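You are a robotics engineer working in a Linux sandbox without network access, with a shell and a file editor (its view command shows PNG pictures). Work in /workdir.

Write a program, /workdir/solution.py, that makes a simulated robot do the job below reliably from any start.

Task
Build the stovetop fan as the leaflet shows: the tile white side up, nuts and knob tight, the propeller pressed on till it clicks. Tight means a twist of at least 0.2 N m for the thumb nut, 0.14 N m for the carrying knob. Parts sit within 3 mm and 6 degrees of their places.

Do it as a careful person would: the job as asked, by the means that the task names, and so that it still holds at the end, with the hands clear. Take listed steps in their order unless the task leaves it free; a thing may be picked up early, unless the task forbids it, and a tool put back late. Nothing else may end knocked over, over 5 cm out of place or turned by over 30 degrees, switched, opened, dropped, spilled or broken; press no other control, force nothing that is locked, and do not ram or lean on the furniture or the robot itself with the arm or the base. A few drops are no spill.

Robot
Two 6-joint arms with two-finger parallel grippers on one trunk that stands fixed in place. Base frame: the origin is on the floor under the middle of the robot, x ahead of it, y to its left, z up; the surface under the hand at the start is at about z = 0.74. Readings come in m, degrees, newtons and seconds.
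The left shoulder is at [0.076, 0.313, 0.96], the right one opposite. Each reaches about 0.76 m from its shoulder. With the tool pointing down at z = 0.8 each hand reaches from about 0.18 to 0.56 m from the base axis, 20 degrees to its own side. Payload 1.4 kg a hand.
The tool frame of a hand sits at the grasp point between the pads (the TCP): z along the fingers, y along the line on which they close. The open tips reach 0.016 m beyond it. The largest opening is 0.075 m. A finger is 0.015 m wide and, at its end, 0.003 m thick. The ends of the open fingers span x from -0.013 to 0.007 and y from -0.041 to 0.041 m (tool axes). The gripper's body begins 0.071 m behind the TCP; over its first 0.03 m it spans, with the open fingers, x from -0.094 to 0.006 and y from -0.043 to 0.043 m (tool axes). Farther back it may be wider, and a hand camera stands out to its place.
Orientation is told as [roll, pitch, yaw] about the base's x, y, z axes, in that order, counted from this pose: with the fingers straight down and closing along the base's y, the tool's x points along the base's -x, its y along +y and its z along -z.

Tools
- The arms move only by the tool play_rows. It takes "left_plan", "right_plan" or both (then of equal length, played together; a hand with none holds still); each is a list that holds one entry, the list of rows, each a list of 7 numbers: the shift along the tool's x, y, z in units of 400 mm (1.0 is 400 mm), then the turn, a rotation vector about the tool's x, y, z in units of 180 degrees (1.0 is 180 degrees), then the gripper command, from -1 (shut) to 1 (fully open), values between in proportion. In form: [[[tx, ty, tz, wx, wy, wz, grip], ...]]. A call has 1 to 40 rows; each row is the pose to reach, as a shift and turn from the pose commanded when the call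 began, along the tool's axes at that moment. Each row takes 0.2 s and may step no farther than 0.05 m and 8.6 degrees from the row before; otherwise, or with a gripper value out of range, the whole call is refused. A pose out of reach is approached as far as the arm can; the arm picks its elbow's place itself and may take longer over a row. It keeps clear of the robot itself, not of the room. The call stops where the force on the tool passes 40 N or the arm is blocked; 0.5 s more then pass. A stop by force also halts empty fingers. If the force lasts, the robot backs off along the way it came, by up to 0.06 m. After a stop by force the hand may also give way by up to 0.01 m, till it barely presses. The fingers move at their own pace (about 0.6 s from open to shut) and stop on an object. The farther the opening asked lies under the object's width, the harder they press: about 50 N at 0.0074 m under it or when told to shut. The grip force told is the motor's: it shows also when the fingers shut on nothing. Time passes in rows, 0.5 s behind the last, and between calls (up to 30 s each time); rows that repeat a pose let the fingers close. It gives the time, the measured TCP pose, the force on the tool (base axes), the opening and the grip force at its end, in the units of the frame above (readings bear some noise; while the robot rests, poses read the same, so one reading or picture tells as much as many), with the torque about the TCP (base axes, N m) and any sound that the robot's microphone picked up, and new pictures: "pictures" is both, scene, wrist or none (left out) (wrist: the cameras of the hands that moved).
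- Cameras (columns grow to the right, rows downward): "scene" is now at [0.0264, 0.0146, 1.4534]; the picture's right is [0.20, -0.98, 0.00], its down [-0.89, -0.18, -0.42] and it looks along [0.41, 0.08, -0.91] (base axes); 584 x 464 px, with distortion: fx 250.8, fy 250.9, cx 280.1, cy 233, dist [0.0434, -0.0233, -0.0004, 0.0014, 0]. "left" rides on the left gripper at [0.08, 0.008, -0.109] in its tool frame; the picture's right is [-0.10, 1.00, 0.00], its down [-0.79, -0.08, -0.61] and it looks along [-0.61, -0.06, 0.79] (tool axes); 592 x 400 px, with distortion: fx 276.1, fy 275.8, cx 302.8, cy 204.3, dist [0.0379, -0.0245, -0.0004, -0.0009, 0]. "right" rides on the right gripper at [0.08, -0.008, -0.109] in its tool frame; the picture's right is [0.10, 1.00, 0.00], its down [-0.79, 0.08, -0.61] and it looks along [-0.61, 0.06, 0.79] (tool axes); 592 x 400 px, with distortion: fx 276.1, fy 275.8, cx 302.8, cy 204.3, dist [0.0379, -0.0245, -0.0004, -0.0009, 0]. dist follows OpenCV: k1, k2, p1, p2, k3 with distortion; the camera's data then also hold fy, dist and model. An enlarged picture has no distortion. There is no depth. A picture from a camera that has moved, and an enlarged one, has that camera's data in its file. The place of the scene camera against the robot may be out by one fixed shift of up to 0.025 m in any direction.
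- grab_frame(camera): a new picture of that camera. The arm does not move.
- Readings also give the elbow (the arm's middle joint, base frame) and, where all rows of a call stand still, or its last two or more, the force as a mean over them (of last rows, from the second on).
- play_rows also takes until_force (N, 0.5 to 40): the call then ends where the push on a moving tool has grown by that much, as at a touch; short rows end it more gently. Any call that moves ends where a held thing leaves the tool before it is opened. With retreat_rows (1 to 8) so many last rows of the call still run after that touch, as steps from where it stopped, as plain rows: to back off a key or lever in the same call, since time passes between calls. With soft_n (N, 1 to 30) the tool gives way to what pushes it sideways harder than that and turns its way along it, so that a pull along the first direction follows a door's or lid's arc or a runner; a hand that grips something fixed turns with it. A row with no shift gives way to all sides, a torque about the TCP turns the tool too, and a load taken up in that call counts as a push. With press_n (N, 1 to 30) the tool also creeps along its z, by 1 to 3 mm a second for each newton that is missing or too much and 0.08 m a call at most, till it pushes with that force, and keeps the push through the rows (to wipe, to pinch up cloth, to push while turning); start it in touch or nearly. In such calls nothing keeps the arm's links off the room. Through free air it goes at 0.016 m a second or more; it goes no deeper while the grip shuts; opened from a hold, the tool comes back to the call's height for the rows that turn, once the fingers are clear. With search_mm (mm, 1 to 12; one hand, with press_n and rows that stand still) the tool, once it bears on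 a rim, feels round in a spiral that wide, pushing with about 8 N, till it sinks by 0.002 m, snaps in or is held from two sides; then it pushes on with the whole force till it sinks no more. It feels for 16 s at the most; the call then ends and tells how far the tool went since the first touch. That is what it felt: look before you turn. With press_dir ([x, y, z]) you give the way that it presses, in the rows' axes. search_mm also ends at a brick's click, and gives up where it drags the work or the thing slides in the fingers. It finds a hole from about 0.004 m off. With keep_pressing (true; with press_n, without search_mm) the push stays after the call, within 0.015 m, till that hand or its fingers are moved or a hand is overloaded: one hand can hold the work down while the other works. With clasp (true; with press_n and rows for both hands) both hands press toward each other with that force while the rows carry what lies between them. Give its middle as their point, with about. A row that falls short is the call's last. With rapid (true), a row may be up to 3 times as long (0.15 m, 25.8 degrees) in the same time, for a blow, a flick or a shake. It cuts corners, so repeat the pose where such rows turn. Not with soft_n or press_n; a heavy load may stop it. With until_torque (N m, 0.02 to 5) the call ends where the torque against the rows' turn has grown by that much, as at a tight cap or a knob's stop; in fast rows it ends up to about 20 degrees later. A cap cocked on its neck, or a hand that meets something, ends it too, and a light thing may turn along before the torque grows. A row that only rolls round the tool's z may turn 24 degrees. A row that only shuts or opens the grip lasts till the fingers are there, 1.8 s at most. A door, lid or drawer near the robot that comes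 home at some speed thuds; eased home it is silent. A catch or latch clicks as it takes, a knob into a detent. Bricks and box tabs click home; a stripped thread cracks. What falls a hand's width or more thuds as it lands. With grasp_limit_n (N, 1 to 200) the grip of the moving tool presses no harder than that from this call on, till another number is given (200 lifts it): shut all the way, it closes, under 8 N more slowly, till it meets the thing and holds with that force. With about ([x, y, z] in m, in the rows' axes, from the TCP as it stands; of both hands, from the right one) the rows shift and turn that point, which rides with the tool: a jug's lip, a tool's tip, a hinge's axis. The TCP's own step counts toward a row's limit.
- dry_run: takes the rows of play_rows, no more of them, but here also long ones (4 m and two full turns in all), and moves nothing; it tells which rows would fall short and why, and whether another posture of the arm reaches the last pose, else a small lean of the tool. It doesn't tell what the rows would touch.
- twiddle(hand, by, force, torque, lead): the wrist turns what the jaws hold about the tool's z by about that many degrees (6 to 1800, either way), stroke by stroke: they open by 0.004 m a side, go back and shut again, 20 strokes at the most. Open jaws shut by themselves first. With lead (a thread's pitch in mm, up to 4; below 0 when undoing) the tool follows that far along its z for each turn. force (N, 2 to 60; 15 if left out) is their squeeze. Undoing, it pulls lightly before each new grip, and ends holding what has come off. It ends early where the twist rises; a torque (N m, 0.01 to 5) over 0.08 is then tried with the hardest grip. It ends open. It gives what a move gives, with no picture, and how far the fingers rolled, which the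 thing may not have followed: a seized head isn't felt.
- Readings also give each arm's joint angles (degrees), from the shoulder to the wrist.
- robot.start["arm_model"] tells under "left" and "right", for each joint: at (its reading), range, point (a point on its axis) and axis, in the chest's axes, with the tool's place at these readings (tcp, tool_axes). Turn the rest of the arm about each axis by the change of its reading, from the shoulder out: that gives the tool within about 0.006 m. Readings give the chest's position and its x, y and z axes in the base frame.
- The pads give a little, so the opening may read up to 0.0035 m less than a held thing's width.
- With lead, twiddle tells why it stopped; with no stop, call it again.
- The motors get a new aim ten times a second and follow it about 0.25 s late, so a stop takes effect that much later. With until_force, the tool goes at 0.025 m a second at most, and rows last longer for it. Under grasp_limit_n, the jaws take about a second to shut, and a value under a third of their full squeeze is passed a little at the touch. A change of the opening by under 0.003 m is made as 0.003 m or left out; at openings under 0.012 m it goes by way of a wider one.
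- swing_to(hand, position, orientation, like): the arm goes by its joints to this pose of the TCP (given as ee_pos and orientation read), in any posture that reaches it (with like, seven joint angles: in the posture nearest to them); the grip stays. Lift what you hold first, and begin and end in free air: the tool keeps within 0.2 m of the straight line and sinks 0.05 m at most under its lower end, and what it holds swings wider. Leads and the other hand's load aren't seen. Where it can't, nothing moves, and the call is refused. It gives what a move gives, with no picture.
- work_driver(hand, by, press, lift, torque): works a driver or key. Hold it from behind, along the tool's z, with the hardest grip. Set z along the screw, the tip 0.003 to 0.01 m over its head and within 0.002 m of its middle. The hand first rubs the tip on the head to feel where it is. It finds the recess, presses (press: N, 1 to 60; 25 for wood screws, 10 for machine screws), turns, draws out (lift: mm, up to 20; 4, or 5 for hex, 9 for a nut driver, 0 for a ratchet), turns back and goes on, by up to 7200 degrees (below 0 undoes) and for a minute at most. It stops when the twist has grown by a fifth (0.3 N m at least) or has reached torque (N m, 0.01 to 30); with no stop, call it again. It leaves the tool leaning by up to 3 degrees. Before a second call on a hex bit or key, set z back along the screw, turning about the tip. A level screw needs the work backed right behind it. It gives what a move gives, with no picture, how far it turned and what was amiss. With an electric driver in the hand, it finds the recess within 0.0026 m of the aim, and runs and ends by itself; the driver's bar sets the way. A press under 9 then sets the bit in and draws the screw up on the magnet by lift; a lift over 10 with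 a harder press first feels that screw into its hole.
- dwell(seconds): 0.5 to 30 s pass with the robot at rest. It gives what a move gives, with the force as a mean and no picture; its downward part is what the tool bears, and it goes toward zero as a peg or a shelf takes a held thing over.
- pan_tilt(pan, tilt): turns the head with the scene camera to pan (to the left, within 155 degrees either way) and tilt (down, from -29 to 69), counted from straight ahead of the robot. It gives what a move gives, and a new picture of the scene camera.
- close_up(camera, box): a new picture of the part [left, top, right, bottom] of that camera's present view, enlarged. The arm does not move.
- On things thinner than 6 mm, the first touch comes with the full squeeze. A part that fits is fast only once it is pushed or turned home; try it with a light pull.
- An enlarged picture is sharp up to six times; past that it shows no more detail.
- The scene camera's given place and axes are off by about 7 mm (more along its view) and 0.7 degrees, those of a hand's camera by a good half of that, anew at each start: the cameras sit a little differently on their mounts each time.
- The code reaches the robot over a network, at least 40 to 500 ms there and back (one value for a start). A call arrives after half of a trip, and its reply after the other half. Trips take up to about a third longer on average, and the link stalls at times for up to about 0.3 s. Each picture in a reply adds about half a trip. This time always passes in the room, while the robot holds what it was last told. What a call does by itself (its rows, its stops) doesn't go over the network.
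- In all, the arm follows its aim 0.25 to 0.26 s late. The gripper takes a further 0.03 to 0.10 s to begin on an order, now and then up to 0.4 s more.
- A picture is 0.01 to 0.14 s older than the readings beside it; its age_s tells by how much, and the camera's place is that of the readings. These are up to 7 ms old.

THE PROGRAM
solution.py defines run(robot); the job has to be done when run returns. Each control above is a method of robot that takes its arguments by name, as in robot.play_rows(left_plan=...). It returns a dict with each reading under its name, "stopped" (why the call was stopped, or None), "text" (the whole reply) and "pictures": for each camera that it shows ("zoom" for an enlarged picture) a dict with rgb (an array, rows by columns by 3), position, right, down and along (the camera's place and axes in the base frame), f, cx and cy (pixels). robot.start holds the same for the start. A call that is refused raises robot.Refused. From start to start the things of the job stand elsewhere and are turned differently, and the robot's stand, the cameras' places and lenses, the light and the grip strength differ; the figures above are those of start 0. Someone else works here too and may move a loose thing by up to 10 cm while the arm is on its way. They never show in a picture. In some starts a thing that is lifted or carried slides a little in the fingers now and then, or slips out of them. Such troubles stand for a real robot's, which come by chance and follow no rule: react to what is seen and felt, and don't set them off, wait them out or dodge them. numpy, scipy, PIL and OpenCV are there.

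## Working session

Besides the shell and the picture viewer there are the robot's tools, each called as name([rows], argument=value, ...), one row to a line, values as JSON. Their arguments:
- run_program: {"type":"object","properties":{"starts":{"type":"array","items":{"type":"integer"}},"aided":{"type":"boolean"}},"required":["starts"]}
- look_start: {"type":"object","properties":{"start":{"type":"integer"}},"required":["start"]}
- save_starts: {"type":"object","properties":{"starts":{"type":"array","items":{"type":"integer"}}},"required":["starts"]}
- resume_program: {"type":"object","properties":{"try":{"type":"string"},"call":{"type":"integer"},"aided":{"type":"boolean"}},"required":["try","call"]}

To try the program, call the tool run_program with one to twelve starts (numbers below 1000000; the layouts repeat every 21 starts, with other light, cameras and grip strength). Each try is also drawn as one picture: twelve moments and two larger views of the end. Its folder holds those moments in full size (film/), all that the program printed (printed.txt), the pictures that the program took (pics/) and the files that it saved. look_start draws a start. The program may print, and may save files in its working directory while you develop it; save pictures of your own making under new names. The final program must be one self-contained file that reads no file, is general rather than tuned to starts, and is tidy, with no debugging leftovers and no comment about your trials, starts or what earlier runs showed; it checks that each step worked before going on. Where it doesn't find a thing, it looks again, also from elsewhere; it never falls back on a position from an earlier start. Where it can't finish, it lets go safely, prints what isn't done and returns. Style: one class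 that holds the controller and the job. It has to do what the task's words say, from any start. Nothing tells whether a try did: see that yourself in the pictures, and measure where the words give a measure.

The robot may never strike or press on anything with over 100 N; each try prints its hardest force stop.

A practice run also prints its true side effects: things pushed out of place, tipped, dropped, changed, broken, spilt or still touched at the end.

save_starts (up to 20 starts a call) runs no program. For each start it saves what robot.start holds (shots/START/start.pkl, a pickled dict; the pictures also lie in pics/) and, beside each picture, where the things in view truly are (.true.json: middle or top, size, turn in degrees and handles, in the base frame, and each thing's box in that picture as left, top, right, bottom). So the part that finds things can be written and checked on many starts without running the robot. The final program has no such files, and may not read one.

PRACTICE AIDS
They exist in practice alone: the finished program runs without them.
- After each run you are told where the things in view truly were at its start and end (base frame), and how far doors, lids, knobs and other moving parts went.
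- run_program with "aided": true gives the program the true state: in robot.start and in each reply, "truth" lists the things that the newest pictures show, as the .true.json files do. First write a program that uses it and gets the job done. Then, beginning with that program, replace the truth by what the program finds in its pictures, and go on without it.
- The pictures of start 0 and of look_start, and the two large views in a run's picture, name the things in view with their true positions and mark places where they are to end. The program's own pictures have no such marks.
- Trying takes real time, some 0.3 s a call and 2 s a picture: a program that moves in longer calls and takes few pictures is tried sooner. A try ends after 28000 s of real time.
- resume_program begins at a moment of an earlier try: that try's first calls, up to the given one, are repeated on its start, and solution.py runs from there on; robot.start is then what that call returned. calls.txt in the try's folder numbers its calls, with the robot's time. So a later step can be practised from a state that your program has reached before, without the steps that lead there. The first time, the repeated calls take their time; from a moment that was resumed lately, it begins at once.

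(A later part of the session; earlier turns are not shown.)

```bash
cd /workdir && cat src/d_vision.py src/e_arms.py src/f_gripper.py
```

```text
# ---------------------------------------------------------------- seeing

def camera_pose(raw):
    pose = shift(*np.asarray(raw["position"]) * 1000)
    pose[:3, :3] = Rotation.from_matrix(np.array([raw["right"], raw["down"], raw["along"]], float).T).as_matrix()
    return pose


def make_picture(raw):
    """A picture without distortion, with its camera's pose and, as seen from that, the solids of the hands."""
    rgb, f = np.ascontiguousarray(raw["rgb"]), raw["f"]
    if "dist" in raw:
        lens = np.array([[f, 0, raw["cx"]], [0, raw["fy"], raw["cy"]], [0, 0, 1]])
        ideal = np.array([[f, 0, raw["cx"]], [0, f, raw["cy"]], [0, 0, 1]])
        maps = cv2.initUndistortRectifyMap(lens, np.asarray(raw["dist"], float), None, ideal,
                                           rgb.shape[1::-1], cv2.CV_32FC1)
        rgb = cv2.remap(rgb, *maps, cv2.INTER_CUBIC, borderMode=cv2.BORDER_REPLICATE)
    return {"image": cv2.GaussianBlur(rgb.astype(np.float32), (0, 0), .8), "pose": camera_pose(raw), "f": f,
            "centre": np.array([raw["cx"], raw["cy"]]), "size": np.array(rgb.shape[1::-1]), "hands": []}


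def project(picture, points):
    local = apply(inv(picture["pose"]), points)
    depth = np.maximum(local[..., 2], 1.0)
    return picture["centre"] + picture["f"] * local[..., :2] / depth[..., None], depth


def sight_line(picture, pixel):
    local = np.r_[(np.asarray(pixel) - picture["centre"]) / picture["f"], 1]
    return unit(picture["pose"][:3, :3] @ local)


def is_white(picture, point):
    """Whether the level face round a point is white rather than brass or copper."""
    pixels = project(picture, point + np.pad(circle(6), ((0, 0), (0, 1))))[0][None].astype(np.float32)
    red, _, blue = np.median(cv2.remap(picture["image"], pixels, None, cv2.INTER_LINEAR)[0], 0)
    return red < 1.5 * blue


def visible_edges(shape, pose, picture, blockers=()):
    """The shape's edge points that the picture should show, with their outward image normals."""
    eye = apply(inv(pose), picture["pose"][:3, 3])
    view = unit(eye - shape["point"])
    facing1, facing2 = np.sum(view * shape["face1"], 1), np.sum(view * shape["face2"], 1)
    outline = (facing1 > 0) != (facing2 > 0)
    k = np.flatnonzero(outline | ((facing1 > 0) & (shape["crease"] > 0)))
    world = apply(pose, shape["point"][k])
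    pixel, depth = project(picture, world)
    keep = (depth > 20) & np.all((pixel > 3) & (pixel < picture["size"] - 4), 1)
    keep[keep] = ~hidden(shape["point"][k[keep]], eye, shape["solids"], -.2)
    keep[keep] = ~hidden(world[keep], picture["pose"][:3, 3], blockers, 1.0)
    keep[keep] = ~hidden(apply(inv(picture["pose"]), world[keep]), np.zeros(3), picture["hands"], 1.0)
    k, world, pixel, depth = k[keep], world[keep], pixel[keep], depth[keep]
    along = project(picture, world + .1 * shape["tangent"][k] @ pose[:3, :3].T)[0] - pixel
    normal = unit(along[:, ::-1] * [1, -1])
    out = np.where(outline[k, None], shape["face1"][k] + shape["face2"][k], shape["face2"][k])
    outward = project(picture, world + .1 * out @ pose[:3, :3].T)[0] - pixel
    normal *= np.where(np.sum(normal * outward, 1) < 0, -1, 1)[:, None]
    foreshortening = np.minimum(1, np.linalg.norm(along, axis=1) * depth / (.1 * picture["f"]))
    weight = shape["weight"][k] * foreshortening * np.where(outline[k], 1, shape["crease"][k])
    return {"index": k, "point": shape["point"][k], "pixel": pixel, "normal": normal,
            "scale": picture["f"] / depth, "weight": weight, "outline": outline[k],
            "cue": shape["cue"][k] * outline[k, None]}


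def edge_candidates(picture, edges, reach):
    """The strongest colour steps within reach (pixels) across each edge point: offsets and merits."""
    offsets = np.arange(-int(reach) - 2, int(reach) + 3, dtype=float)
    normal, profile = edges["normal"], 0
    for aside in (-3, -1.5, 0, 1.5, 3):
        spots = (edges["pixel"] + aside * normal[:, ::-1] * [1, -1])[:, None] + offsets[:, None] * normal[:, None]
        profile = profile + cv2.remap(picture["image"], spots.astype(np.float32), None, cv2.INTER_LINEAR,
                                      borderMode=cv2.BORDER_REPLICATE) / 5
    step = np.linalg.norm(profile[:, 2:] - profile[:, :-2], axis=2)
    logs = np.log(profile + 12)
    against = np.einsum("nkc,nc->nk", logs[:, 2:] - logs[:, :-2], edges["cue"])[:, 1:-1] > .004
    left, middle, right = step[:, :-2], step[:, 1:-1], step[:, 2:]
    contrast = middle / (profile[:, 2:-2].mean(2) + 40)
    merit = contrast ** 2 / (contrast ** 2 + .07 ** 2) * (1 + np.minimum(contrast, 1)) / 2
    merit *= (middle >= left) & (middle > right) & ~against
    where = offsets[2:-2] + np.clip(.5 * (right - left) / np.maximum(2 * middle - left - right, 1e-6), -.5, .5)
    best = np.argsort(-merit, 1)[:, :4]
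    return np.take_along_axis(where, best, 1), np.take_along_axis(merit, best, 1)


def match_edges(edges, pixel, spread):
    """How far across each edge its likely candidate lies, and how sure that is."""
    gaps = edges["offset"] - np.sum((pixel - edges["pixel"]) * edges["normal"], 1)[:, None]
    odds = edges["merit"] ** 1.5 * np.exp(-.5 * (gaps / spread[:, None]) ** 2)
    total = odds.sum(1)
    return np.sum(odds * gaps, 1) / (total + 1e-12), total / (total + .06)


def edge_jacobian(picture, pose, edges):
    """How the edge points move across their edges (pixels) with a twist of the pose."""
    to_camera = inv(picture["pose"]) @ pose
    local = apply(to_camera, edges["point"])
    normal = edges["normal"]
    pull = np.c_[normal, -np.sum(normal * local[:, :2], 1) / local[:, 2]] * (picture["f"] / local[:, 2:])
    pull = pull @ to_camera[:3, :3]
    return np.c_[pull, np.cross(edges["point"], pull) * np.pi / 180]


def leeway(spreads, frame=np.eye(4)):
    """The stiffness that holds a fit at its expected pose: the spreads tell how far a frame that
    rides on the shape may shift and turn along its own axes."""
    axes = frame[:3, :3].T
    lever = axes @ np.cross(np.eye(3), frame[:3, 3]).T * np.pi / 180
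    scaled = np.block([[axes, lever], [np.zeros((3, 3)), axes]]) / np.asarray(spreads, float)[:, None]
    return scaled.T @ scaled


def fit_pose(shape, pose, pictures, stiffness, blockers=(), reach=3.0, expected=None):
    """Draws the shape's edges onto those in the pictures. Gives the pose and the share of edges found."""
    expected = pose if expected is None else expected
    quality = 0.0
    for spread in (reach / 2, reach / 4, reach / 8, 0, 0):
        seen = []
        for picture in pictures:
            edges = visible_edges(shape, pose, picture, blockers)
            if len(edges["index"]) >= 6:
                edges["spread"] = np.hypot(.6, max(spread, .15) * edges["scale"])
                edges["offset"], edges["merit"] = edge_candidates(picture, edges, 2 + 2.2 * edges["spread"].max())
                seen.append((picture, edges))
        if not seen:
            return pose, 0.0
        for _ in range(4):
            matrix, vector = stiffness.copy(), stiffness @ to_twist(inv(pose) @ expected)
            found = total = 0.0
            for picture, edges in seen:
                gap, trust = match_edges(edges, project(picture, apply(pose, edges["point"]))[0], edges["spread"])
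                jacobian = edge_jacobian(picture, pose, edges)
                weight = .4 * trust * edges["weight"] / edges["spread"] ** 2
                matrix += jacobian.T @ (jacobian * weight[:, None])
                vector += jacobian.T @ (gap * weight)
                found += trust @ edges["weight"]
                total += edges["weight"].sum()
            pose = pose @ from_twist(np.linalg.solve(matrix, vector))
            quality = found / (total + 3)
    return pose, quality


def slide_scores(shape, pose, picture, blockers, reach):
    """How well the shape's edges meet the picture's for shifts across the view of up to reach."""
    edges = visible_edges(shape, pose, picture, blockers)
    if len(edges["index"]) < 6:
        return []
    keep = np.unique(np.linspace(0, len(edges["index"]) - 1, 160).astype(int))
    edges = {name: value[keep] for name, value in edges.items()}
    scale = np.median(edges["scale"])
    stride = int(np.clip(round(reach * scale / 14), 2, 6))
    if ("slopes", stride) not in picture:
        logs = np.log(cv2.GaussianBlur(picture["image"], (0, 0), .55 * stride) + 25) * stride ** .7
        picture["slopes", stride] = np.stack([np.gradient(logs, axis=1), np.gradient(logs, axis=0)], 2)
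    count = int(reach * scale / stride) + 1
    line = np.arange(-count, count + 1) * stride
    spots = np.rint(edges["pixel"]).astype(int)
    columns = np.clip(spots[:, 0, None, None] + line[None, None, :], 0, picture["size"][0] - 1)
    rows = np.clip(spots[:, 1, None, None] + line[None, :, None], 0, picture["size"][1] - 1)
    slopes = picture["slopes", stride][rows, columns]
    normal = edges["normal"].astype(np.float32)[:, None, None, :, None]
    across = (slopes * normal).sum(3)
    along = (slopes * normal[:, :, :, ::-1] * np.float32([[1], [-1]])).sum(3)
    strength = np.maximum(0, np.linalg.norm(across, axis=3) - 1.5 * np.linalg.norm(along, axis=3))
    strength *= np.einsum("nrcj,nj->nrc", across, edges["cue"]) < .003
    scores = np.tensordot(edges["weight"], strength / (strength + .05), 1) / (edges["weight"].sum() + 3)
    peaks = np.argwhere(scores >= cv2.dilate(scores, np.ones((3, 3))))
    peaks = sorted(peaks, key=lambda peak: -scores[tuple(peak)])[:3]
    axes = picture["pose"][:3, :2]
    return [(scores[r, c], shift(*axes @ line[[c, r]] / scale) @ pose) for r, c in peaks]


def search_pose(shape, guesses, pictures, stiffness, blockers=(), reach=10.0, tries=4, level=None):
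    """Finds the shape near one of the guessed poses: gives its pose and the share of edges found.
    With a level, the shape is expected at that height."""
    starts = [start for guess in guesses for start in slide_scores(shape, guess, pictures[0], blockers, reach)]
    starts.sort(key=lambda start: -start[0])
    fits = []
    for _, pose in starts[:tries]:
        if level is not None:
            ray = pose[:3, 3] - pictures[0]["pose"][:3, 3]
            pose = shift(*ray * (level - pose[2, 3]) / min(ray[2], -1)) @ pose
        fits.append(fit_pose(shape, pose, pictures, stiffness, blockers))
    return max(fits, key=lambda fit: fit[1], default=(guesses[0], 0.0))


# ---------------------------------------------------------------- the table seen from above

MAP_CORNER = np.array([880, 640])
MAP_POINTS = np.dstack([*(MAP_CORNER[:, None, None] - np.mgrid[:680, :1280]), np.full((680, 1280), TABLE + 10)])


def table_map(pictures):
    """The pictures as one map, a pixel a millimetre, of red over green, green over blue and
    brightness, each counted from the table's colour."""
    colours = np.zeros(MAP_POINTS.shape, np.float32)
    for picture in pictures:
        pixels = project(picture, MAP_POINTS)[0].astype(np.float32)
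        inside = np.all((pixels > 1) & (pixels < picture["size"] - 2), 2)
        colours[inside] = cv2.remap(picture["image"], pixels, None, cv2.INTER_LINEAR)[inside]
    logs = np.log(colours + 10)
    logs -= np.median(logs[200:, 200:-200][colours[200:, 200:-200].any(2)], 0)
    return np.dstack([logs[..., 0] - logs[..., 1], logs[..., 1] - logs[..., 2], logs[..., 1]])


def largest_patch(mask):
    """The convex outline, in pixels, of a mask's largest patch."""
    outlines = cv2.findContours(mask.astype(np.uint8), cv2.RETR_EXTERNAL, cv2.CHAIN_APPROX_SIMPLE)[0]
    return cv2.convexHull(max(outlines, key=cv2.contourArea))[:, 0] if outlines else np.zeros((1, 2), np.int32)


def colour_spots(chart, allowed, colour, spread, size, count):
    """The points of the map round which a patch of that size best shows the colour."""
    likeness = np.exp(-.5 * np.sum(((chart - colour) / spread) ** 2, 2)) * allowed * (chart[..., 0] > .12)
    score = cv2.GaussianBlur(likeness.astype(np.float32), (0, 0), size / 3)
    spots = []
    for _ in range(count):
        row, column = np.unravel_index(np.argmax(score), score.shape)
        if score[row, column] > .04:
            spots.append(MAP_POINTS[row, column])
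        cv2.circle(score, (int(column), int(row)), int(size), 0, -1)
    return spots


def map_pixels(points, eye):
    """Where points show on the map that is made from pictures taken at the eye."""
    rays = points - eye
    flat = eye[:2] + rays[:, :2] * ((TABLE + 10 - eye[2]) / rays[:, 2:])
    return np.rint(MAP_CORNER - flat)[:, ::-1].astype(np.int32)
# ---------------------------------------------------------------- the arms

SIDES = {"left": 1, "right": -1}
LOWEST = np.array([-145, -85, 5, -84, 6, -112])
HIGHEST = np.array([170, 115, 170, 84, 174, 112])
SCATTER = np.array([.09, .3, .13, .13, .09, .1])    # how far from the intended angle each joint stops
STIFFNESS = np.radians([80, 80, 80, 10, 10, 10])    # N m for each degree that a joint is short of its command
DOWN = turn(Y, 180)
OPEN = 75.0


def shoulder(side):
    return np.array([60, 300 * SIDES[side], 960.0])


def links(side, q):
    """The poses of upper arm, forearm, wrist, hand and tool at these joint angles."""
    sign = SIDES[side]
    upper = shift(*shoulder(side)) @ turn(Z, -sign * q[0]) @ shift(20) @ turn(Y, q[1])
    fore = upper @ shift(z=264) @ turn(Y, q[2] - 90)
    wrist = fore @ shift(245, 0, 60) @ turn(Y, q[3])
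    hand = wrist @ shift(74) @ turn(Z, sign * (q[4] - 90))
    return upper, fore, wrist, hand, hand @ turn(X, -sign * q[5]) @ turn(Y, 90) @ shift(44, 0, 166.3)


def forward(side, q):
    return links(side, q)[-1]


def inverse(side, tool):
    """The joint angles for a pose of the tool; a pose too far away gives a straight elbow."""
    sign = SIDES[side]
    hand = apply(tool, [-44, 0, -166.3]) - shoulder(side)
    axes = turn(Z, -heading(hand)) @ tool
    pitch = heading([axes[0, 2], -axes[2, 2]])
    swing = np.degrees(np.arcsin(np.clip(axes[1, 2], -1, 1)))
    roll = heading((turn(Z, -swing) @ turn(Y, -pitch) @ axes)[1:3, 1])
    out = np.hypot(*hand[:2]) - 20 - 74 * np.cos(np.radians(pitch))
    up = hand[2] + 74 * np.sin(np.radians(pitch))
    upper, fore = 264, np.hypot(245, 60)
    bend = np.arccos(np.clip((out ** 2 + up ** 2 - upper ** 2 - fore ** 2) / (2 * upper * fore), -1, 1))
    lean = heading([up, out]) - heading([upper + fore * np.cos(bend), fore * np.sin(bend)])
    elbow = np.degrees(bend) + heading([245, 60])
    return np.array([-sign * heading(hand), lean, elbow, pitch - lean - elbow + 90, 90 + sign * swing, -sign * roll])


def joint_margin(q):
    """How many degrees the joints are from their limits; for the elbow, 2 mm of reach count as a degree."""
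    reach = 258 * (np.cos(np.radians(5.1)) - np.cos(np.radians(q[2] - 13.8) / 2))
    return min(np.min(q - LOWEST), np.min(HIGHEST - q), q[2] - 24, reach)


def play(q):
    """How far each joint trails its command, by friction; the wrist's grows with the weight on it."""
    return np.array([.43, 1.45, .9, .72 + .65 * abs(np.sin(np.radians(q[1:4].sum()))), .78, .82])


def within_limits(q):
    return np.clip(q, np.maximum(LOWEST, [-180, -180, 18, -180, 0, -180]), HIGHEST)


def pointing(azimuth, tilt, lean=0.0):
    """A tool that points down, tilted toward the azimuth, with its camera on the other side."""
    return turn(Z, azimuth) @ turn(Y, -tilt) @ turn(X, lean) @ DOWN


def read_pose(reply, side):
    pose = shift(*np.asarray(reply[side + "_ee_pos"]) * 1000)
    pose[:3, :3] = Rotation.from_euler("xyz", reply[side + "_orientation"], degrees=True).as_matrix()
    return pose @ DOWN


def jacobian(side, q, point):
    """How a point of the tool shifts and turns along the tool's axes for a degree of each joint."""
    back = inv(forward(side, q) @ shift(*point))
    return np.array([to_twist(back @ forward(side, q + step / 10) @ shift(*point)) * 10 for step in np.eye(6)]).T
# ---------------------------------------------------------------- the gripper

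FINGER = np.array([[16, -4.3, 2.8], [-11.2, -28.7, 7.6], [-30, -45.6, 15.4], [-40, -60, 19.7],
                   [-47, -90, 22.5], [-58, -90, 25]])    # along the tool's z: the far edge's x, the thickness
FLAT = 7.0    # the x of the fingers' flat side, which faces the camera
TIP = np.array([FLAT, 0, 16])
BODY = np.array([[-44, 0, -115, 54], [-44, 0, -160, 46], [30, 0, -125, 18], [55, 0, -122, 18], [85, 0, -115, 24],
                 *[[x, y, -80, 12] for x in (-88, -66, -44, -22, 0) for y in (-37, -12, 12, 37)]], float)

SIGHT = np.linspace([0, 0, 5, 0], [80, 0, -109, 0], 12)    # the camera's line of sight to what the fingers take


def both_fingers(shape, opening):
    one = moved(shape, shift(y=opening / 2))
    return union(one, moved(one, np.diag([1.0, -1, 1, 1])))


def finger_outline(opening):
    """The edges of the fingers that the hand's own camera sees."""
    def line(a, b, face1, face2, count, weight=1):
        return edge_points(np.linspace(a, b, count + 2)[1:-1], unit(np.subtract(b, a)), face1, face2, weight, DARK)

    tip, heel = (FLAT, 0, 16), (-4.3, 0, 16)
    outer = [(FLAT, 2.8, 16), (FLAT, 7.6, -11.2), (FLAT, 21.7, -45)]
    inner = [heel, (-18.4, .1, 0), (-45.6, 2, -30)]
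    return both_fingers(union(line(tip, outer[0], X, Z, 3, 4), line(tip, heel, -Y, Z, 5),
                              *[line(a, b, X, Y, 18) for a, b in zip(outer, outer[1:])],
                              *[line(a, b, -Y, -X, 16) for a, b in zip(inner, inner[1:])]), opening)


FINGER_SOLIDS = union(*[hull([(x, y, z) for z, far, thick in FINGER[k:k + 2] for x in (far, FLAT) for y in (0, thick)])
                        for k in range(len(FINGER) - 1)])


def gripper_shape(opening):
    return union(both_fingers(FINGER_SOLIDS, opening), solid(rectangle(-94, 6, -43, 43), -200, -71),
                 solid(rectangle(6, 100, -20, 20), -135, -112))


def finger_points():
    points = []
    for z in np.linspace(16, -58, 12):
        far, thick = (np.interp(-z, -FINGER[:, 0], FINGER[:, k]) for k in (1, 2))
        points += [(x, y, z, 0) for x in np.linspace(far, FLAT, int((FLAT - far) / 12) + 2) for y in (0, thick)]
    return np.array(points)


FINGER_POINTS = finger_points()


def gripper_balls(opening):
    """Balls (x, y, z, radius) that stand for the gripper where room is checked."""
    finger = FINGER_POINTS + [0, opening / 2, 0, 0]
    return np.r_[finger, finger * [1, -1, 1, 1], BODY]


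def part_balls(shape, pose):
    points = apply(pose, shape["point"][::max(1, len(shape["point"]) // 150)])
    return np.c_[points, np.zeros(len(points))]


def arm_balls(side, q, tool_balls):
    """The balls of the forearm, the wrist and the tool in the base frame."""
    _, fore, wrist, hand, tool = links(side, q)
    centres = [*apply(fore, [[x, 0, 60] for x in (90, 140, 190)]), wrist[:3, 3], hand[:3, 3]]
    return np.r_[np.c_[centres, np.full(5, 45)], np.c_[apply(tool, tool_balls[:, :3]), tool_balls[:, 3]]]


def pack(solids):
    """The solids' planes in one array, with the row at which each solid begins."""
    return np.concatenate(solids), np.cumsum([0] + [len(planes) for planes in solids[:-1]])


def clearance(balls, packed):
    planes, starts = packed
    distances = np.maximum.reduceat(planes[:, :3] @ balls[:, :3].T + planes[:, 3:], starts)
    return float(np.min(distances - balls[:, 3]))


def gap(balls, others):
    return float(np.min(cdist(balls[:, :3], others[:, :3]) - balls[:, 3:] - others[:, 3]))


TABLE_TOP = np.array([[0, 0, 1, -TABLE]])
TRUNK = union(solid(rectangle(-90, 176, -460, 460), TABLE, 864), solid(circle(25, -40), TABLE, 1600),
              *[solid(circle(55, *shoulder(side)[:2]), TABLE, 990) for side in SIDES])


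def leaflet_solids(outline):
    """The room that the leaflet takes, from its outline on the map: it leans back from its near edge."""
    corners = [(x + back, y, TABLE + up) for x, y in outline for back, up in ((0, 0), (50, 350))]
    return hull(corners)["solids"]


def steepest(kind, most):
    """The tilt, up to the most, at which the gripper's camera or body is about to meet the table."""
    balls = gripper_balls(kind.opening)
    for tilt in np.linspace(most, most / 2, 16):
        if np.min(apply(grasp(kind, Way(None, 0, tilt)), balls[:, :3])[:, 2] - balls[:, 3]) > 1.9:
            break
    return tilt


def tipping_ways(kind):
    """The grips from which a fallen part can be tipped over toward where the tool points."""
    return [Way(side, toward + 180 * (tilt < 0), tilt) for tilt in (steepest(kind, 50), steepest(kind, -42))
            for side in SIDES for toward in (kind.azimuths if kind.period < 360 else [0])]
```

```bash
cd /workdir && cat src/k_motion.py
```

```text
SEEN = .45    # the share of a part's edges that must be found
SITE = standing(345, 20, -45)    # the fan is built here, facing the right arm
ABEAM = standing(345, 20, 5)    # and turned between the arms for the propeller
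SPOTS = np.array([(x, y) for x in range(260, 541, 40) for y in range(-480, 481, 40)
                  if 270 < np.hypot(x - 60, abs(y) - 300) < 545], float)    # where parts may be put down
IN_REACH = np.hypot(MAP_POINTS[..., 0] - 60, np.abs(MAP_POINTS[..., 1]) - 300) < 800
DOUBTS = np.r_[np.tile([1.5, 1.5, 1.5, 2.5, 2.5, 4], 2), 15, 15, 15, .5, .5, .5]
FAN_ROOM = moved(union(solid(rectangle(-85, 85, -97, 60), 0, 115), solid(square(45), 0, 210)), SITE)["solids"]
THREAD, PITCH = 6.0, 1.0    # how far over its seat a nut or the knob meets the thread, and how far a turn takes it
SWEEP_STEP = 5
RESISTING = .21    # N m: above the twist that the wrist reads on a free thread
PRESS = 12.0    # N: what keeps the fan from turning on the table
TILTS = (0, 10, 20, 30, 35, 40, 45, 50, 55, 60, 70)


def descent(sweep):
    """How far one stroke along these poses takes a part down its thread."""
    return SWEEP_STEP * (len(sweep) - 1) / 360 * PITCH


class Setback(Exception):
    """A move or a look did not work out."""


class FanBuilder:
    """Holds the controller and the job."""

    def __init__(self, robot):
        self.robot = robot
        self.random, self.setbacks = np.random.default_rng(0), 0
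        self.arms = {side: SimpleNamespace(side=side, offsets=np.zeros(6), opening=OPEN, load=None, looks=1,
                                           sag=np.zeros(6), moves=np.full(6, 2), strain=np.zeros(6)) for side in SIDES}
        self.front, self.rear = self.arms["right"], self.arms["left"]
        self.note(robot.start)
        self.cameras = {name: make_picture(raw) for name, raw in robot.start["pictures"].items()}
        for side, arm in self.arms.items():
            arm.aim = arm.q
            arm.mount = arm.told_mount = inv(arm.read) @ self.cameras[side]["pose"]
        self.head_error, self.head_doubt = np.eye(4), 20
        self.head = SimpleNamespace(side="scene")
        self.views, self.places, self.seats, self.viewers = [], [], {}, []
        self.fallen, self.handled = set(), None    # the names of parts that may have fallen over, and of the last one taken
        self.parts = [SimpleNamespace(name=name, kind=kind, shape=kind.shape, pose=None, hand=None, fitted=False,
                                      height=THREAD, twist=0)
                      for name, kind in KINDS.items() for _ in range(2 if name in ("spacer", "nut") else 1)]
        self.foot, _, self.block, *_ = self.parts
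        self.clutter, self.ground = [np.array([[0, 0, 1, -TABLE - 120]])], None

    # ------------------------------------------------------------ moving

    def call(self, tool, **arguments):
        reply = getattr(self.robot, tool)(**arguments)
        self.note(reply)
        return reply

    def note(self, reply):
        for side, arm in self.arms.items():
            if side + "_ee_pos" in reply:
                arm.read = read_pose(reply, side)
                arm.q = inverse(side, arm.read)
                arm.width = reply[side + "_width"] * 1000
                arm.force, arm.torque = np.array(reply[side + "_ft_force"]), np.array(reply[side + "_wrist_torque"])

    def tool(self, arm, q=None):
        """Where the tool truly is at these joint readings."""
        q = arm.q if q is None else q
        return forward(arm.side, q + arm.offsets)

    def joints(self, arm, pose):
        """The joint readings at which the tool is truly at this pose."""
        return inverse(arm.side, pose) - arm.offsets

    def rows(self, arm, aims, openings):
        back = inv(forward(arm.side, arm.aim))
        return [[*map(float, to_twist(back @ forward(arm.side, aim)) / np.repeat([400, 180], 3)), opening / OPEN * 2 - 1]
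                for aim, opening in zip(aims, openings)]

    def send(self, arm, aims, openings=None, **options):
        """Commands these joint angles, one set a row. Gives the reason if the arm was stopped."""
        openings = [arm.opening] * len(aims) if openings is None else openings
        for k in range(0, len(aims), 40):
            plan = {arm.side + "_plan": [self.rows(arm, aims[k:k + 40], openings[k:k + 40])]}
            reply = self.call("play_rows", **plan, **options)
            arm.aim, arm.opening = aims[k:k + 40][-1], openings[k:k + 40][-1]
            if any("out of reach" in name for name in reply):
                self.anchor(arm)
                return "out of reach"
            if reply["stopped"]:
                arm.aim = arm.q
                return reply["stopped"]
        return None

    def insist(self, arm, aims, openings=None):
        reason = self.send(arm, aims, openings)
        if reason:
            raise Setback(f"the {arm.side} arm was stopped: {reason}")

    def give(self, arm, q, point):
        """By how many degrees the joints give way to a newton along each of the base's axes at a point of the tool."""
        shifts = self.tool(arm, q)[:3, :3] @ jacobian(arm.side, q + arm.offsets, point)[:3]
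        return np.degrees(shifts.T) / 1000 / STIFFNESS[:, None]

    def allowance(self, arm, q):
        """How far beyond q the joints must aim, for their sag, their load and the push that they are to give."""
        part = arm.load
        if part is None or not part.kind.weight:
            return arm.strain - arm.sag
        return arm.strain - arm.sag + self.give(arm, q, apply(part.in_hand, part.kind.middle)) @ Z * part.kind.weight

    def lead(self, arm, path, pace, last=None, aim=None):
        """The aims that take the joints along a path in spite of their friction and sag."""
        def steps(a, b, share):
            twist = to_twist(inv(forward(arm.side, a)) @ forward(arm.side, b))
            size = max(np.linalg.norm(twist[:3]) / 40, np.linalg.norm(twist[3:]) / 7, np.abs(b - a).max() / 6)
            return int(size / share) + 1

        last, aims = (arm.q, [arm.aim]) if last is None else (last, [aim])
        for q in path:
            ahead = play(q) * np.sign(q - last) * (np.abs(q - last) > .02) + self.allowance(arm, q)
            for aim in within_limits(np.linspace(last, q, steps(last, q, pace) + 1)[1:] + ahead):
                aims += list(np.linspace(aims[-1], aim, steps(aims[-1], aim, 1) + 1)[1:])
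            last = q
        return aims[1:]

    def follow(self, arm, path, pace=.7, free=True):
        """Moves along a path of joint angles. What a move in free air ends off tells the sag."""
        start, before, aims = arm.q, [arm.q, *path][-2], self.lead(arm, path, pace)
        self.insist(arm, aims + [aims[-1]] * 2 + [within_limits(path[-1] + self.allowance(arm, path[-1]))])
        if free and joint_margin(path[-1]) > 2 and path[-1][2] > 55:
            telling = (np.abs(path[-1] - before) > .2) | (np.abs(path[-1] - start) < .02)
            arm.moves = np.minimum(arm.moves, 1 if np.abs(path[-1] - start).max() > 25 else 2) + telling
            arm.sag = np.clip(arm.sag + (arm.q - path[-1]) * telling / np.maximum(arm.moves, 1), -3.5, 3.5)

    def line(self, arm, start, goal):
        twist = to_twist(inv(start) @ goal)
        count = int(max(np.linalg.norm(twist[:3]) / 15, np.linalg.norm(twist[3:]) / 8)) + 1
        return [self.joints(arm, blend(start, goal, (k + 1) / count)) for k in range(count)]

    def slide(self, arm, goal, pace=.4, free=True):
        """Moves the tool along a straight line."""
        self.follow(arm, self.line(arm, self.tool(arm), goal), pace, free)

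    def nudge(self, arm, goal, point, weights, free=True, movable=1):
        """A small correction with those joints that do more good than their scatter does harm. The
        weights tell how much shifts and turns at that point of the tool matter, in the base's axes."""
        now = self.tool(arm) @ shift(*point)
        axes = weights @ np.kron(np.eye(2), now[:3, :3])
        error = axes @ to_twist(inv(now) @ goal @ shift(*point))
        effect = axes @ jacobian(arm.side, arm.q + arm.offsets, point) * movable
        choices = []
        for used in list(map(np.array, itertools.product((False, True), repeat=6)))[1:]:
            step = np.linalg.lstsq(effect * used, error, rcond=None)[0] * used
            choices.append((np.sum((error - effect @ step) ** 2) + np.sum((effect * used * SCATTER) ** 2), step))
        self.follow(arm, [arm.q + min(choices, key=lambda choice: choice[0])[1]], .4, free)

    def bear(self, arm, force, point):
        """From its next move on, the arm aims beyond its path so as to push with that force at a point of its tool."""
        arm.strain = self.give(arm, arm.q, point) @ force

    def grip(self, arm, opening):
        self.send(arm, [arm.aim], [opening])

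    def ease(self, arm):
        """Takes the strain off the arm."""
        arm.strain = np.zeros(6)
        self.send(arm, self.lead(arm, [arm.q], 1))

    def let_go(self, arm, opening):
        self.ease(arm)
        self.grip(arm, opening)

    def obstacles(self, without=(), margin=0, more=()):
        """The table and, grown by the margin, what stands on it."""
        solids = [*TRUNK["solids"], *self.clutter, *more]
        for part in self.parts:
            if part.pose is not None and part.hand is None and not any(part is other for other in without):
                solids += [planes @ inv(part.pose) for planes in part.shape["solids"]]
        return pack([TABLE_TOP] + [planes - [0, 0, 0, margin] for planes in solids])

    def other(self, arm):
        return self.rear if arm is self.front else self.front

    def balls(self, arm):
        balls = gripper_balls(max(arm.width, arm.opening))
        return balls if arm.load is None else np.r_[balls, part_balls(arm.load.shape, arm.load.in_hand)]

    def room(self, arm):
        """A function that tells how much room the arm would have at given joint angles."""
        other, balls, obstacles = self.other(arm), self.balls(arm), self.obstacles()
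        others = arm_balls(other.side, other.q + other.offsets, self.balls(other))

        def room_at(q):
            placed = arm_balls(arm.side, q + arm.offsets, balls)
            return min(clearance(placed, obstacles), gap(placed, others) - 45)

        return room_at

    def route(self, arm, start, goal):
        """Joint angles by way of which the arm gets from start to goal without touching anything."""
        room = self.room(arm)
        ends = [(end, room(end) - 2) for end in (start, goal)]

        def is_free(path, spare):
            for a, b in zip(path, path[1:]):
                for q in np.linspace(a, b, int(np.abs(b - a).max() / 2.5) + 2):
                    if room(q) < min(spare, *(least + spare / 50 * np.abs(q - end).max() for end, least in ends)):
                        return False
            return True

        for attempt in range(400):
            vias = []
            for end in (start, goal):
                up, back = self.random.random(2) * min(250, 6 * attempt) * (.3 if attempt % 3 == 2 else 1)
                tool = forward(arm.side, end)
                inward = unit((shoulder(arm.side) - tool[:3, 3]) * [1, 1, 0])
                aside = self.random.normal(0, np.clip(attempt - 30, 0, 50), 3)
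                vias.append(within_limits(inverse(arm.side, shift(*Z * up + inward * back / 2 + aside) @ tool)))
            if attempt > 60 and attempt % 2:
                vias.insert(1, within_limits(np.mean(vias, 0) + self.random.normal(0, 20, 6)))
            if is_free([start, *vias, goal], np.interp(attempt, (80, 300), (22, 3))):
                return [*vias, goal] if attempt else [goal]
        raise Setback(f"the {arm.side} arm finds no free way")

    def travel(self, arm, goal):
        self.follow(arm, self.route(arm, arm.q, self.joints(arm, goal)), .5 if arm.load else .8)

    def anchor(self, arm):
        """In free air: commands the present pose anew, so that the command is known again."""
        pose = forward(arm.side, arm.q)
        orientation = Rotation.from_matrix((pose @ DOWN)[:3, :3]).as_euler("xyz", degrees=True)
        arm.aim = arm.q
        try:
            self.call("swing_to", hand=arm.side, position=list(pose[:3, 3] / 1000), orientation=list(orientation))
        except self.robot.Refused:
            pass

    def park(self, arm):
        sign = SIDES[arm.side]
        goal = shift(170, 490 * sign, 950) @ pointing(60 * sign, 10)
        if np.abs(self.joints(arm, goal) - arm.q).max() > 8:
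            self.travel(arm, goal)
```

```bash
cd /workdir && cat src/l_looking.py
```

```text
    # ------------------------------------------------------------ looking

    def camera(self, name):
        """That camera's whole view as it is now, without a new picture."""
        if name == "scene":
            return dict(self.cameras[name], pose=self.cameras[name]["pose"] @ self.head_error)
        return dict(self.cameras[name], pose=self.tool(self.arms[name]) @ self.arms[name].mount)

    def zoom(self, name, points, margin):
        """An enlarged picture of these points and of a margin round them."""
        view = self.camera(name)
        pixels, depth = project(view, points)
        size, spare = view["size"], (margin * view["f"] / depth)[:, None]
        low, high = np.clip((pixels - spare).min(0), 0, size), np.clip((pixels + spare).max(0), 0, size)
        half = size * np.clip(np.max((high - low) / size), 1 / 6, .98) / 2
        middle = np.clip((low + high) / 2, half, size - half)
        reply = self.call("close_up", camera=name, box=[int(v) for v in (*(middle - half), *(middle + half))])
        picture = make_picture(reply["pictures"]["zoom"])
        if name in self.arms:    # the camera's given pose tells the joint angles with less noise than the readings
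            arm = self.arms[name]
            arm.looks += 1
            arm.told_mount = blend(arm.told_mount, inv(arm.read) @ picture["pose"], 1 / min(arm.looks, 12))
            arm.q = inverse(name, picture["pose"] @ inv(arm.told_mount))
        pose = self.camera(name)["pose"]
        hands = [moved(gripper_shape(arm.width), inv(pose) @ self.tool(arm))["solids"][:-1] for arm in self.arms.values()]
        return dict(picture, pose=pose, hands=sum(hands, []))

    def blockers(self, without=()):
        """The solids, other than the hands, that may hide something."""
        solids = TRUNK["solids"][:1]
        for part in self.parts:
            if part.pose is not None and not any(part is other for other in without):
                pose = part.pose if part.hand is None else self.tool(part.hand) @ part.in_hand
                solids += [planes @ inv(pose) for planes in part.shape["solids"]]
        return solids

    def find_mount(self, arm):
        """Finds where the hand's camera truly sits from the outline of the fingers."""
        for azimuth in (0, -30, 30):
            self.travel(arm, shift(200, 300 * SIDES[arm.side], 950) @ pointing(azimuth, 10))
            self.grip(arm, 50)
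            outline, tool = finger_outline(arm.width), self.tool(arm)
            picture = dict(self.zoom(arm.side, apply(tool, outline["point"]), 10), hands=[])
            guesses = [tool @ shift(*arm.mount[:3, 2] * depth) for depth in range(-18, 19, 6)]
            pose, quality = search_pose(outline, guesses, [picture], leeway([8, 8, 8, .15, .15, .15]), reach=12)
            if quality > .6:
                arm.mount = inv(pose) @ picture["pose"]
                return
        raise Setback(f"the {arm.side} camera does not show the fingers")

    def viewpoint(self, arm, point, swing, tilt, nearest):
        """A free pose from which the hand's camera looks at the point, or None."""
        room, azimuth = self.room(arm), heading(point - shoulder(arm.side)) + swing
        for distance, more in itertools.product(np.arange(nearest, 420, 30), (0, 10, 20, 30)):
            pose = shift(*point) @ pointing(azimuth, tilt + more) @ shift(*-apply(arm.mount, [0, 0, distance]))
            q = self.joints(arm, pose)
            if joint_margin(q) > 2 and room(q) > 30:
                return pose
        return None

    def visit(self, arm, viewpoint):
        """Goes to a viewpoint and takes the fingers out of the picture."""
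        self.travel(arm, viewpoint)
        if arm.opening < OPEN:
            self.grip(arm, OPEN)

    def survey(self):
        """Parks the arms and finds the parts and the leaflet with the scene camera."""
        for arm in self.arms.values():
            self.park(arm)
        corners = [[[x + dx, y + dy, TABLE] for dx in (0, 340) for dy in (0, 320)]
                   for x in (200, 540) for y in range(-640, 640, 320)]
        chart = table_map([self.zoom("scene", np.array(points), 8) for points in corners])
        ground = cv2.fillConvexPoly(np.zeros(chart.shape[:2], np.uint8), largest_patch(chart[..., 0] < .1), 1)
        sheet = largest_patch((chart[..., 0] > .12) & (chart[..., 2] > .2) & (ground > 0))
        self.clutter = []
        if cv2.contourArea(sheet) > 100 ** 2:
            cv2.fillConvexPoly(ground, sheet, 0)
            self.clutter = leaflet_solids(MAP_CORNER - sheet[:, ::-1])
        self.ground = cv2.erode(ground, np.ones((9, 9)))
        before = [(part.name, part.kind, part.pose) for part in self.parts if part.pose is not None]
        self.fallen |= {part.name for part in self.parts if part.pose is None and self.places}
        for part in self.parts:
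            part.pose = part.pose if part.fitted else None
        for part in sorted(self.parts, key=lambda part: part.name in self.fallen):
            if not part.fitted or part is self.foot and not self.sight(part, "scene", 8):
                self.spot(part, "scene", chart)
        for name, kind, pose in before:    # what does not show now may be hidden where it last was
            twins = sorted((part for part in self.parts if part.name == name), key=lambda part: part.pose is not None)
            if twins[0].pose is None and all(part.pose is None or np.abs(part.pose - pose)[:2, 3].max() > 15 for part in twins):
                self.lay(twins[0], kind, pose)

    def lay(self, part, kind, pose):
        """Notes how and where a part lies."""
        part.shape = part.shape if kind is part.kind else kind.shape
        part.kind, part.pose = kind, pose

    def search(self, part):
        """Looks for a part with the hands' cameras, over one stretch of the table after another."""
        self.fallen.add(part.name)
        for arm in self.arms.values():
            self.park(self.other(arm))
            for x, y in ((420, 60), (620, 130), (620, 380), (380, 330)):
                point = np.array([x, y * SIDES[arm.side], TABLE])
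                tool = self.viewpoint(arm, point, 0, 10, 330)
                if tool is not None:
                    self.visit(arm, tool)
                    self.spot(part, arm.side, table_map([self.zoom(arm.side, point[None], 400)]))
                    if part.pose is not None:
                        return
        raise Setback(f"the {part.name} is not to be seen")

    def spot(self, part, name, chart):
        """Tries the likeliest patches of that camera's map for the part, and notes its pose, or None."""
        eye, taken = self.camera(name)["pose"][:3, 3], np.zeros_like(self.ground)
        for other in self.parts:
            if other is not part and other.pose is not None:
                cv2.fillConvexPoly(taken, cv2.convexHull(map_pixels(apply(other.pose, other.shape["point"]), eye)), 1)
        allowed = (self.ground > cv2.dilate(taken, np.ones((7, 7)))) & IN_REACH
        kinds = LYING[part.name] if part.name in self.fallen else [KINDS[part.name]]
        best = (.42 if name == "scene" else .55, kinds[0], None)
        for kind in kinds[:2]:
            for point in colour_spots(chart, allowed, kind.colour, kind.spread, kind.size, 4):
                if best[0] < .66:
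                    best = max(best, *self.recognise(part, kinds, name, point), key=lambda fit: fit[0])
        self.lay(part, *best[1:])

    def recognise(self, part, kinds, name, toward):
        """Looks toward a point for the part. For each kind that it may lie as, gives the share of edges
        found, that kind and the pose."""
        picture, fits = self.zoom(name, toward[None], part.kind.size + 20), []
        eye = picture["pose"][:3, 3]
        for kind in kinds:
            point = eye + (toward - eye) * (TABLE + kind.middle[2] - eye[2]) / (toward[2] - eye[2])
            guesses = [shift(*point) @ turn(Z, yaw) @ shift(*-kind.middle)
                       for yaw in np.arange(0, max(kind.period, 1), 8 if kind.size > 50 else 12)]
            pose, quality = search_pose(part.shape if part is self.foot else kind.shape, guesses, [picture],
                                        leeway([50, 50, self.head_doubt, .5, .5, 10]), self.blockers([part]),
                                        reach=8 + kind.size / 4, tries=8, level=TABLE)
            if kind.white is not None and kind.white != is_white(picture, apply(pose, Z * kind.top)):
                quality -= .15
            fits.append((quality, kind, pose))
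        return fits

    def sight(self, part, name, reach, stiffness=None):
        """Looks at a standing part and notes its pose. Gives the picture if the part showed in it."""
        picture = self.zoom(name, apply(part.pose, part.shape["point"]), reach + 3)
        stiffness = leeway([30, 30, 2.5, .7, .7, 10 if part.kind.period else .01]) if stiffness is None else stiffness
        yaws = np.linspace(-1, 1, 2 * int(reach / 8) + 1) * reach / 3 if part.kind.period and reach >= 8 else [0]
        guesses = [part.pose @ turn(Z, yaw) for yaw in yaws]
        pose, quality = search_pose(part.shape, guesses, [picture], stiffness, self.blockers([part]), reach, 5,
                                    part.pose[2, 3])
        if quality < SEEN:
            return None
        part.pose = pose
        return picture

    def approach(self, part, arm, reach):
        """Looks at the part that the hand is about to take; if it is not there, it counts as lost."""
        picture = self.sight(part, arm.side, reach)
        if picture is None:
            part.pose = None
            raise Setback(f"the {part.name} is not where it was")
        return picture

    def walk_round(self, part):
        """Takes a hand's camera to one close view of the part after another; yields the arm each time."""
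        arms = sorted(self.arms.values(), key=lambda arm: np.linalg.norm(part.pose[:3, 3] - shoulder(arm.side)))
        for arm, swing in itertools.product(arms, (0, -40, 40)):
            tool = self.viewpoint(arm, apply(part.pose, part.kind.middle), swing, 10, 200)
            if tool is not None:
                self.park(self.other(arm))
                self.visit(arm, tool)
                yield arm

    def examine(self, part):
        """Finds out from close by how a part lies that may have fallen."""
        point, totals = apply(part.pose, part.kind.middle), 0
        for arm in self.walk_round(part) if len(LYING[part.name]) > 1 else ():
            fits = self.recognise(part, LYING[part.name], arm.side, point)
            totals = totals + np.array([fit[0] for fit in fits])
            self.lay(part, *fits[np.argmax(totals)][1:])
            if np.ptp(np.sort(totals)[-2:]) > .14:
                break

    def find_front(self, block):
        """Only its pocket tells the block's front from its back: looks for that till it is sure."""
        evidence = 0
        for arm in self.walk_round(block):
            picture = self.approach(block, arm, 22)
            for sign, yaw in ((1, 0), (-1, 180)):
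                evidence += sign * pocket_evidence(block.shape, block.pose @ turn(Z, yaw), picture, self.blockers([block]))
            if abs(evidence) > 8:
                break
        block.pose = block.pose @ turn(Z, 180 * (evidence < 0))

    def calibrate(self):
        """Looks at the foot with all cameras, and works out by how much the joint readings and the
        scene camera's given pose are off."""
        foot, place = self.foot, len(self.places)
        free = leeway([50, 50, 50, 5, 5, 10])
        if self.sight(foot, "scene", 15, leeway([50, 50, 50, 1, 1, 10])):
            self.views.append((place, None, self.cameras["scene"]["pose"], inv(self.camera("scene")["pose"]) @ foot.pose))
        self.places.append(foot.pose[:, :])
        self.adjust()
        for arm in self.arms.values():
            seen = 0
            for swing, tilt in ((0, 0), (-40, 0), (40, 0), (0, 25), (-30, 20), (30, 20)):
                pose = self.viewpoint(arm, apply(foot.pose, foot.kind.middle), swing, tilt, 240)
                if pose is None or seen >= (2 if place else 4):
                    continue
                self.visit(arm, pose)
                if self.sight(foot, arm.side, 12 if seen or place else 45, free):
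                    self.views.append((place, arm, arm.q, inv(self.camera(arm.side)["pose"]) @ foot.pose))
                    self.adjust()
                    seen += 1
            self.park(arm)

    def adjust(self):
        """Fits the joints' offsets, the scene camera's error and the foot's places to all views."""
        def unpack(values):
            self.arms["left"].offsets, self.arms["right"].offsets = values[:6], values[6:12]
            self.head_error = from_twist(values[12:18])
            return [standing(*place) for place in values[18:].reshape(-1, 3)]

        def misfit(values):
            places, misses = unpack(values), [values[:18] / DOUBTS]
            for place, arm, reading, seen in self.views:
                camera = reading @ self.head_error if arm is None else self.tool(arm, reading) @ arm.mount
                spread = [1.5, 1.5, 4, 1, 1, .4] if arm is None else [1, 1, 1, .35, .35, .3]
                misses.append(to_twist(inv(places[place]) @ camera @ seen) / spread)
            return np.concatenate(misses)

        guess = np.r_[np.zeros(18), np.ravel([[*pose[:2, 3], heading(pose[:3, 0])] for pose in self.places])]
        self.places = unpack(least_squares(misfit, guess, loss="soft_l1", f_scale=2).x)
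        self.foot.pose, self.head_doubt = self.places[-1], 4
```

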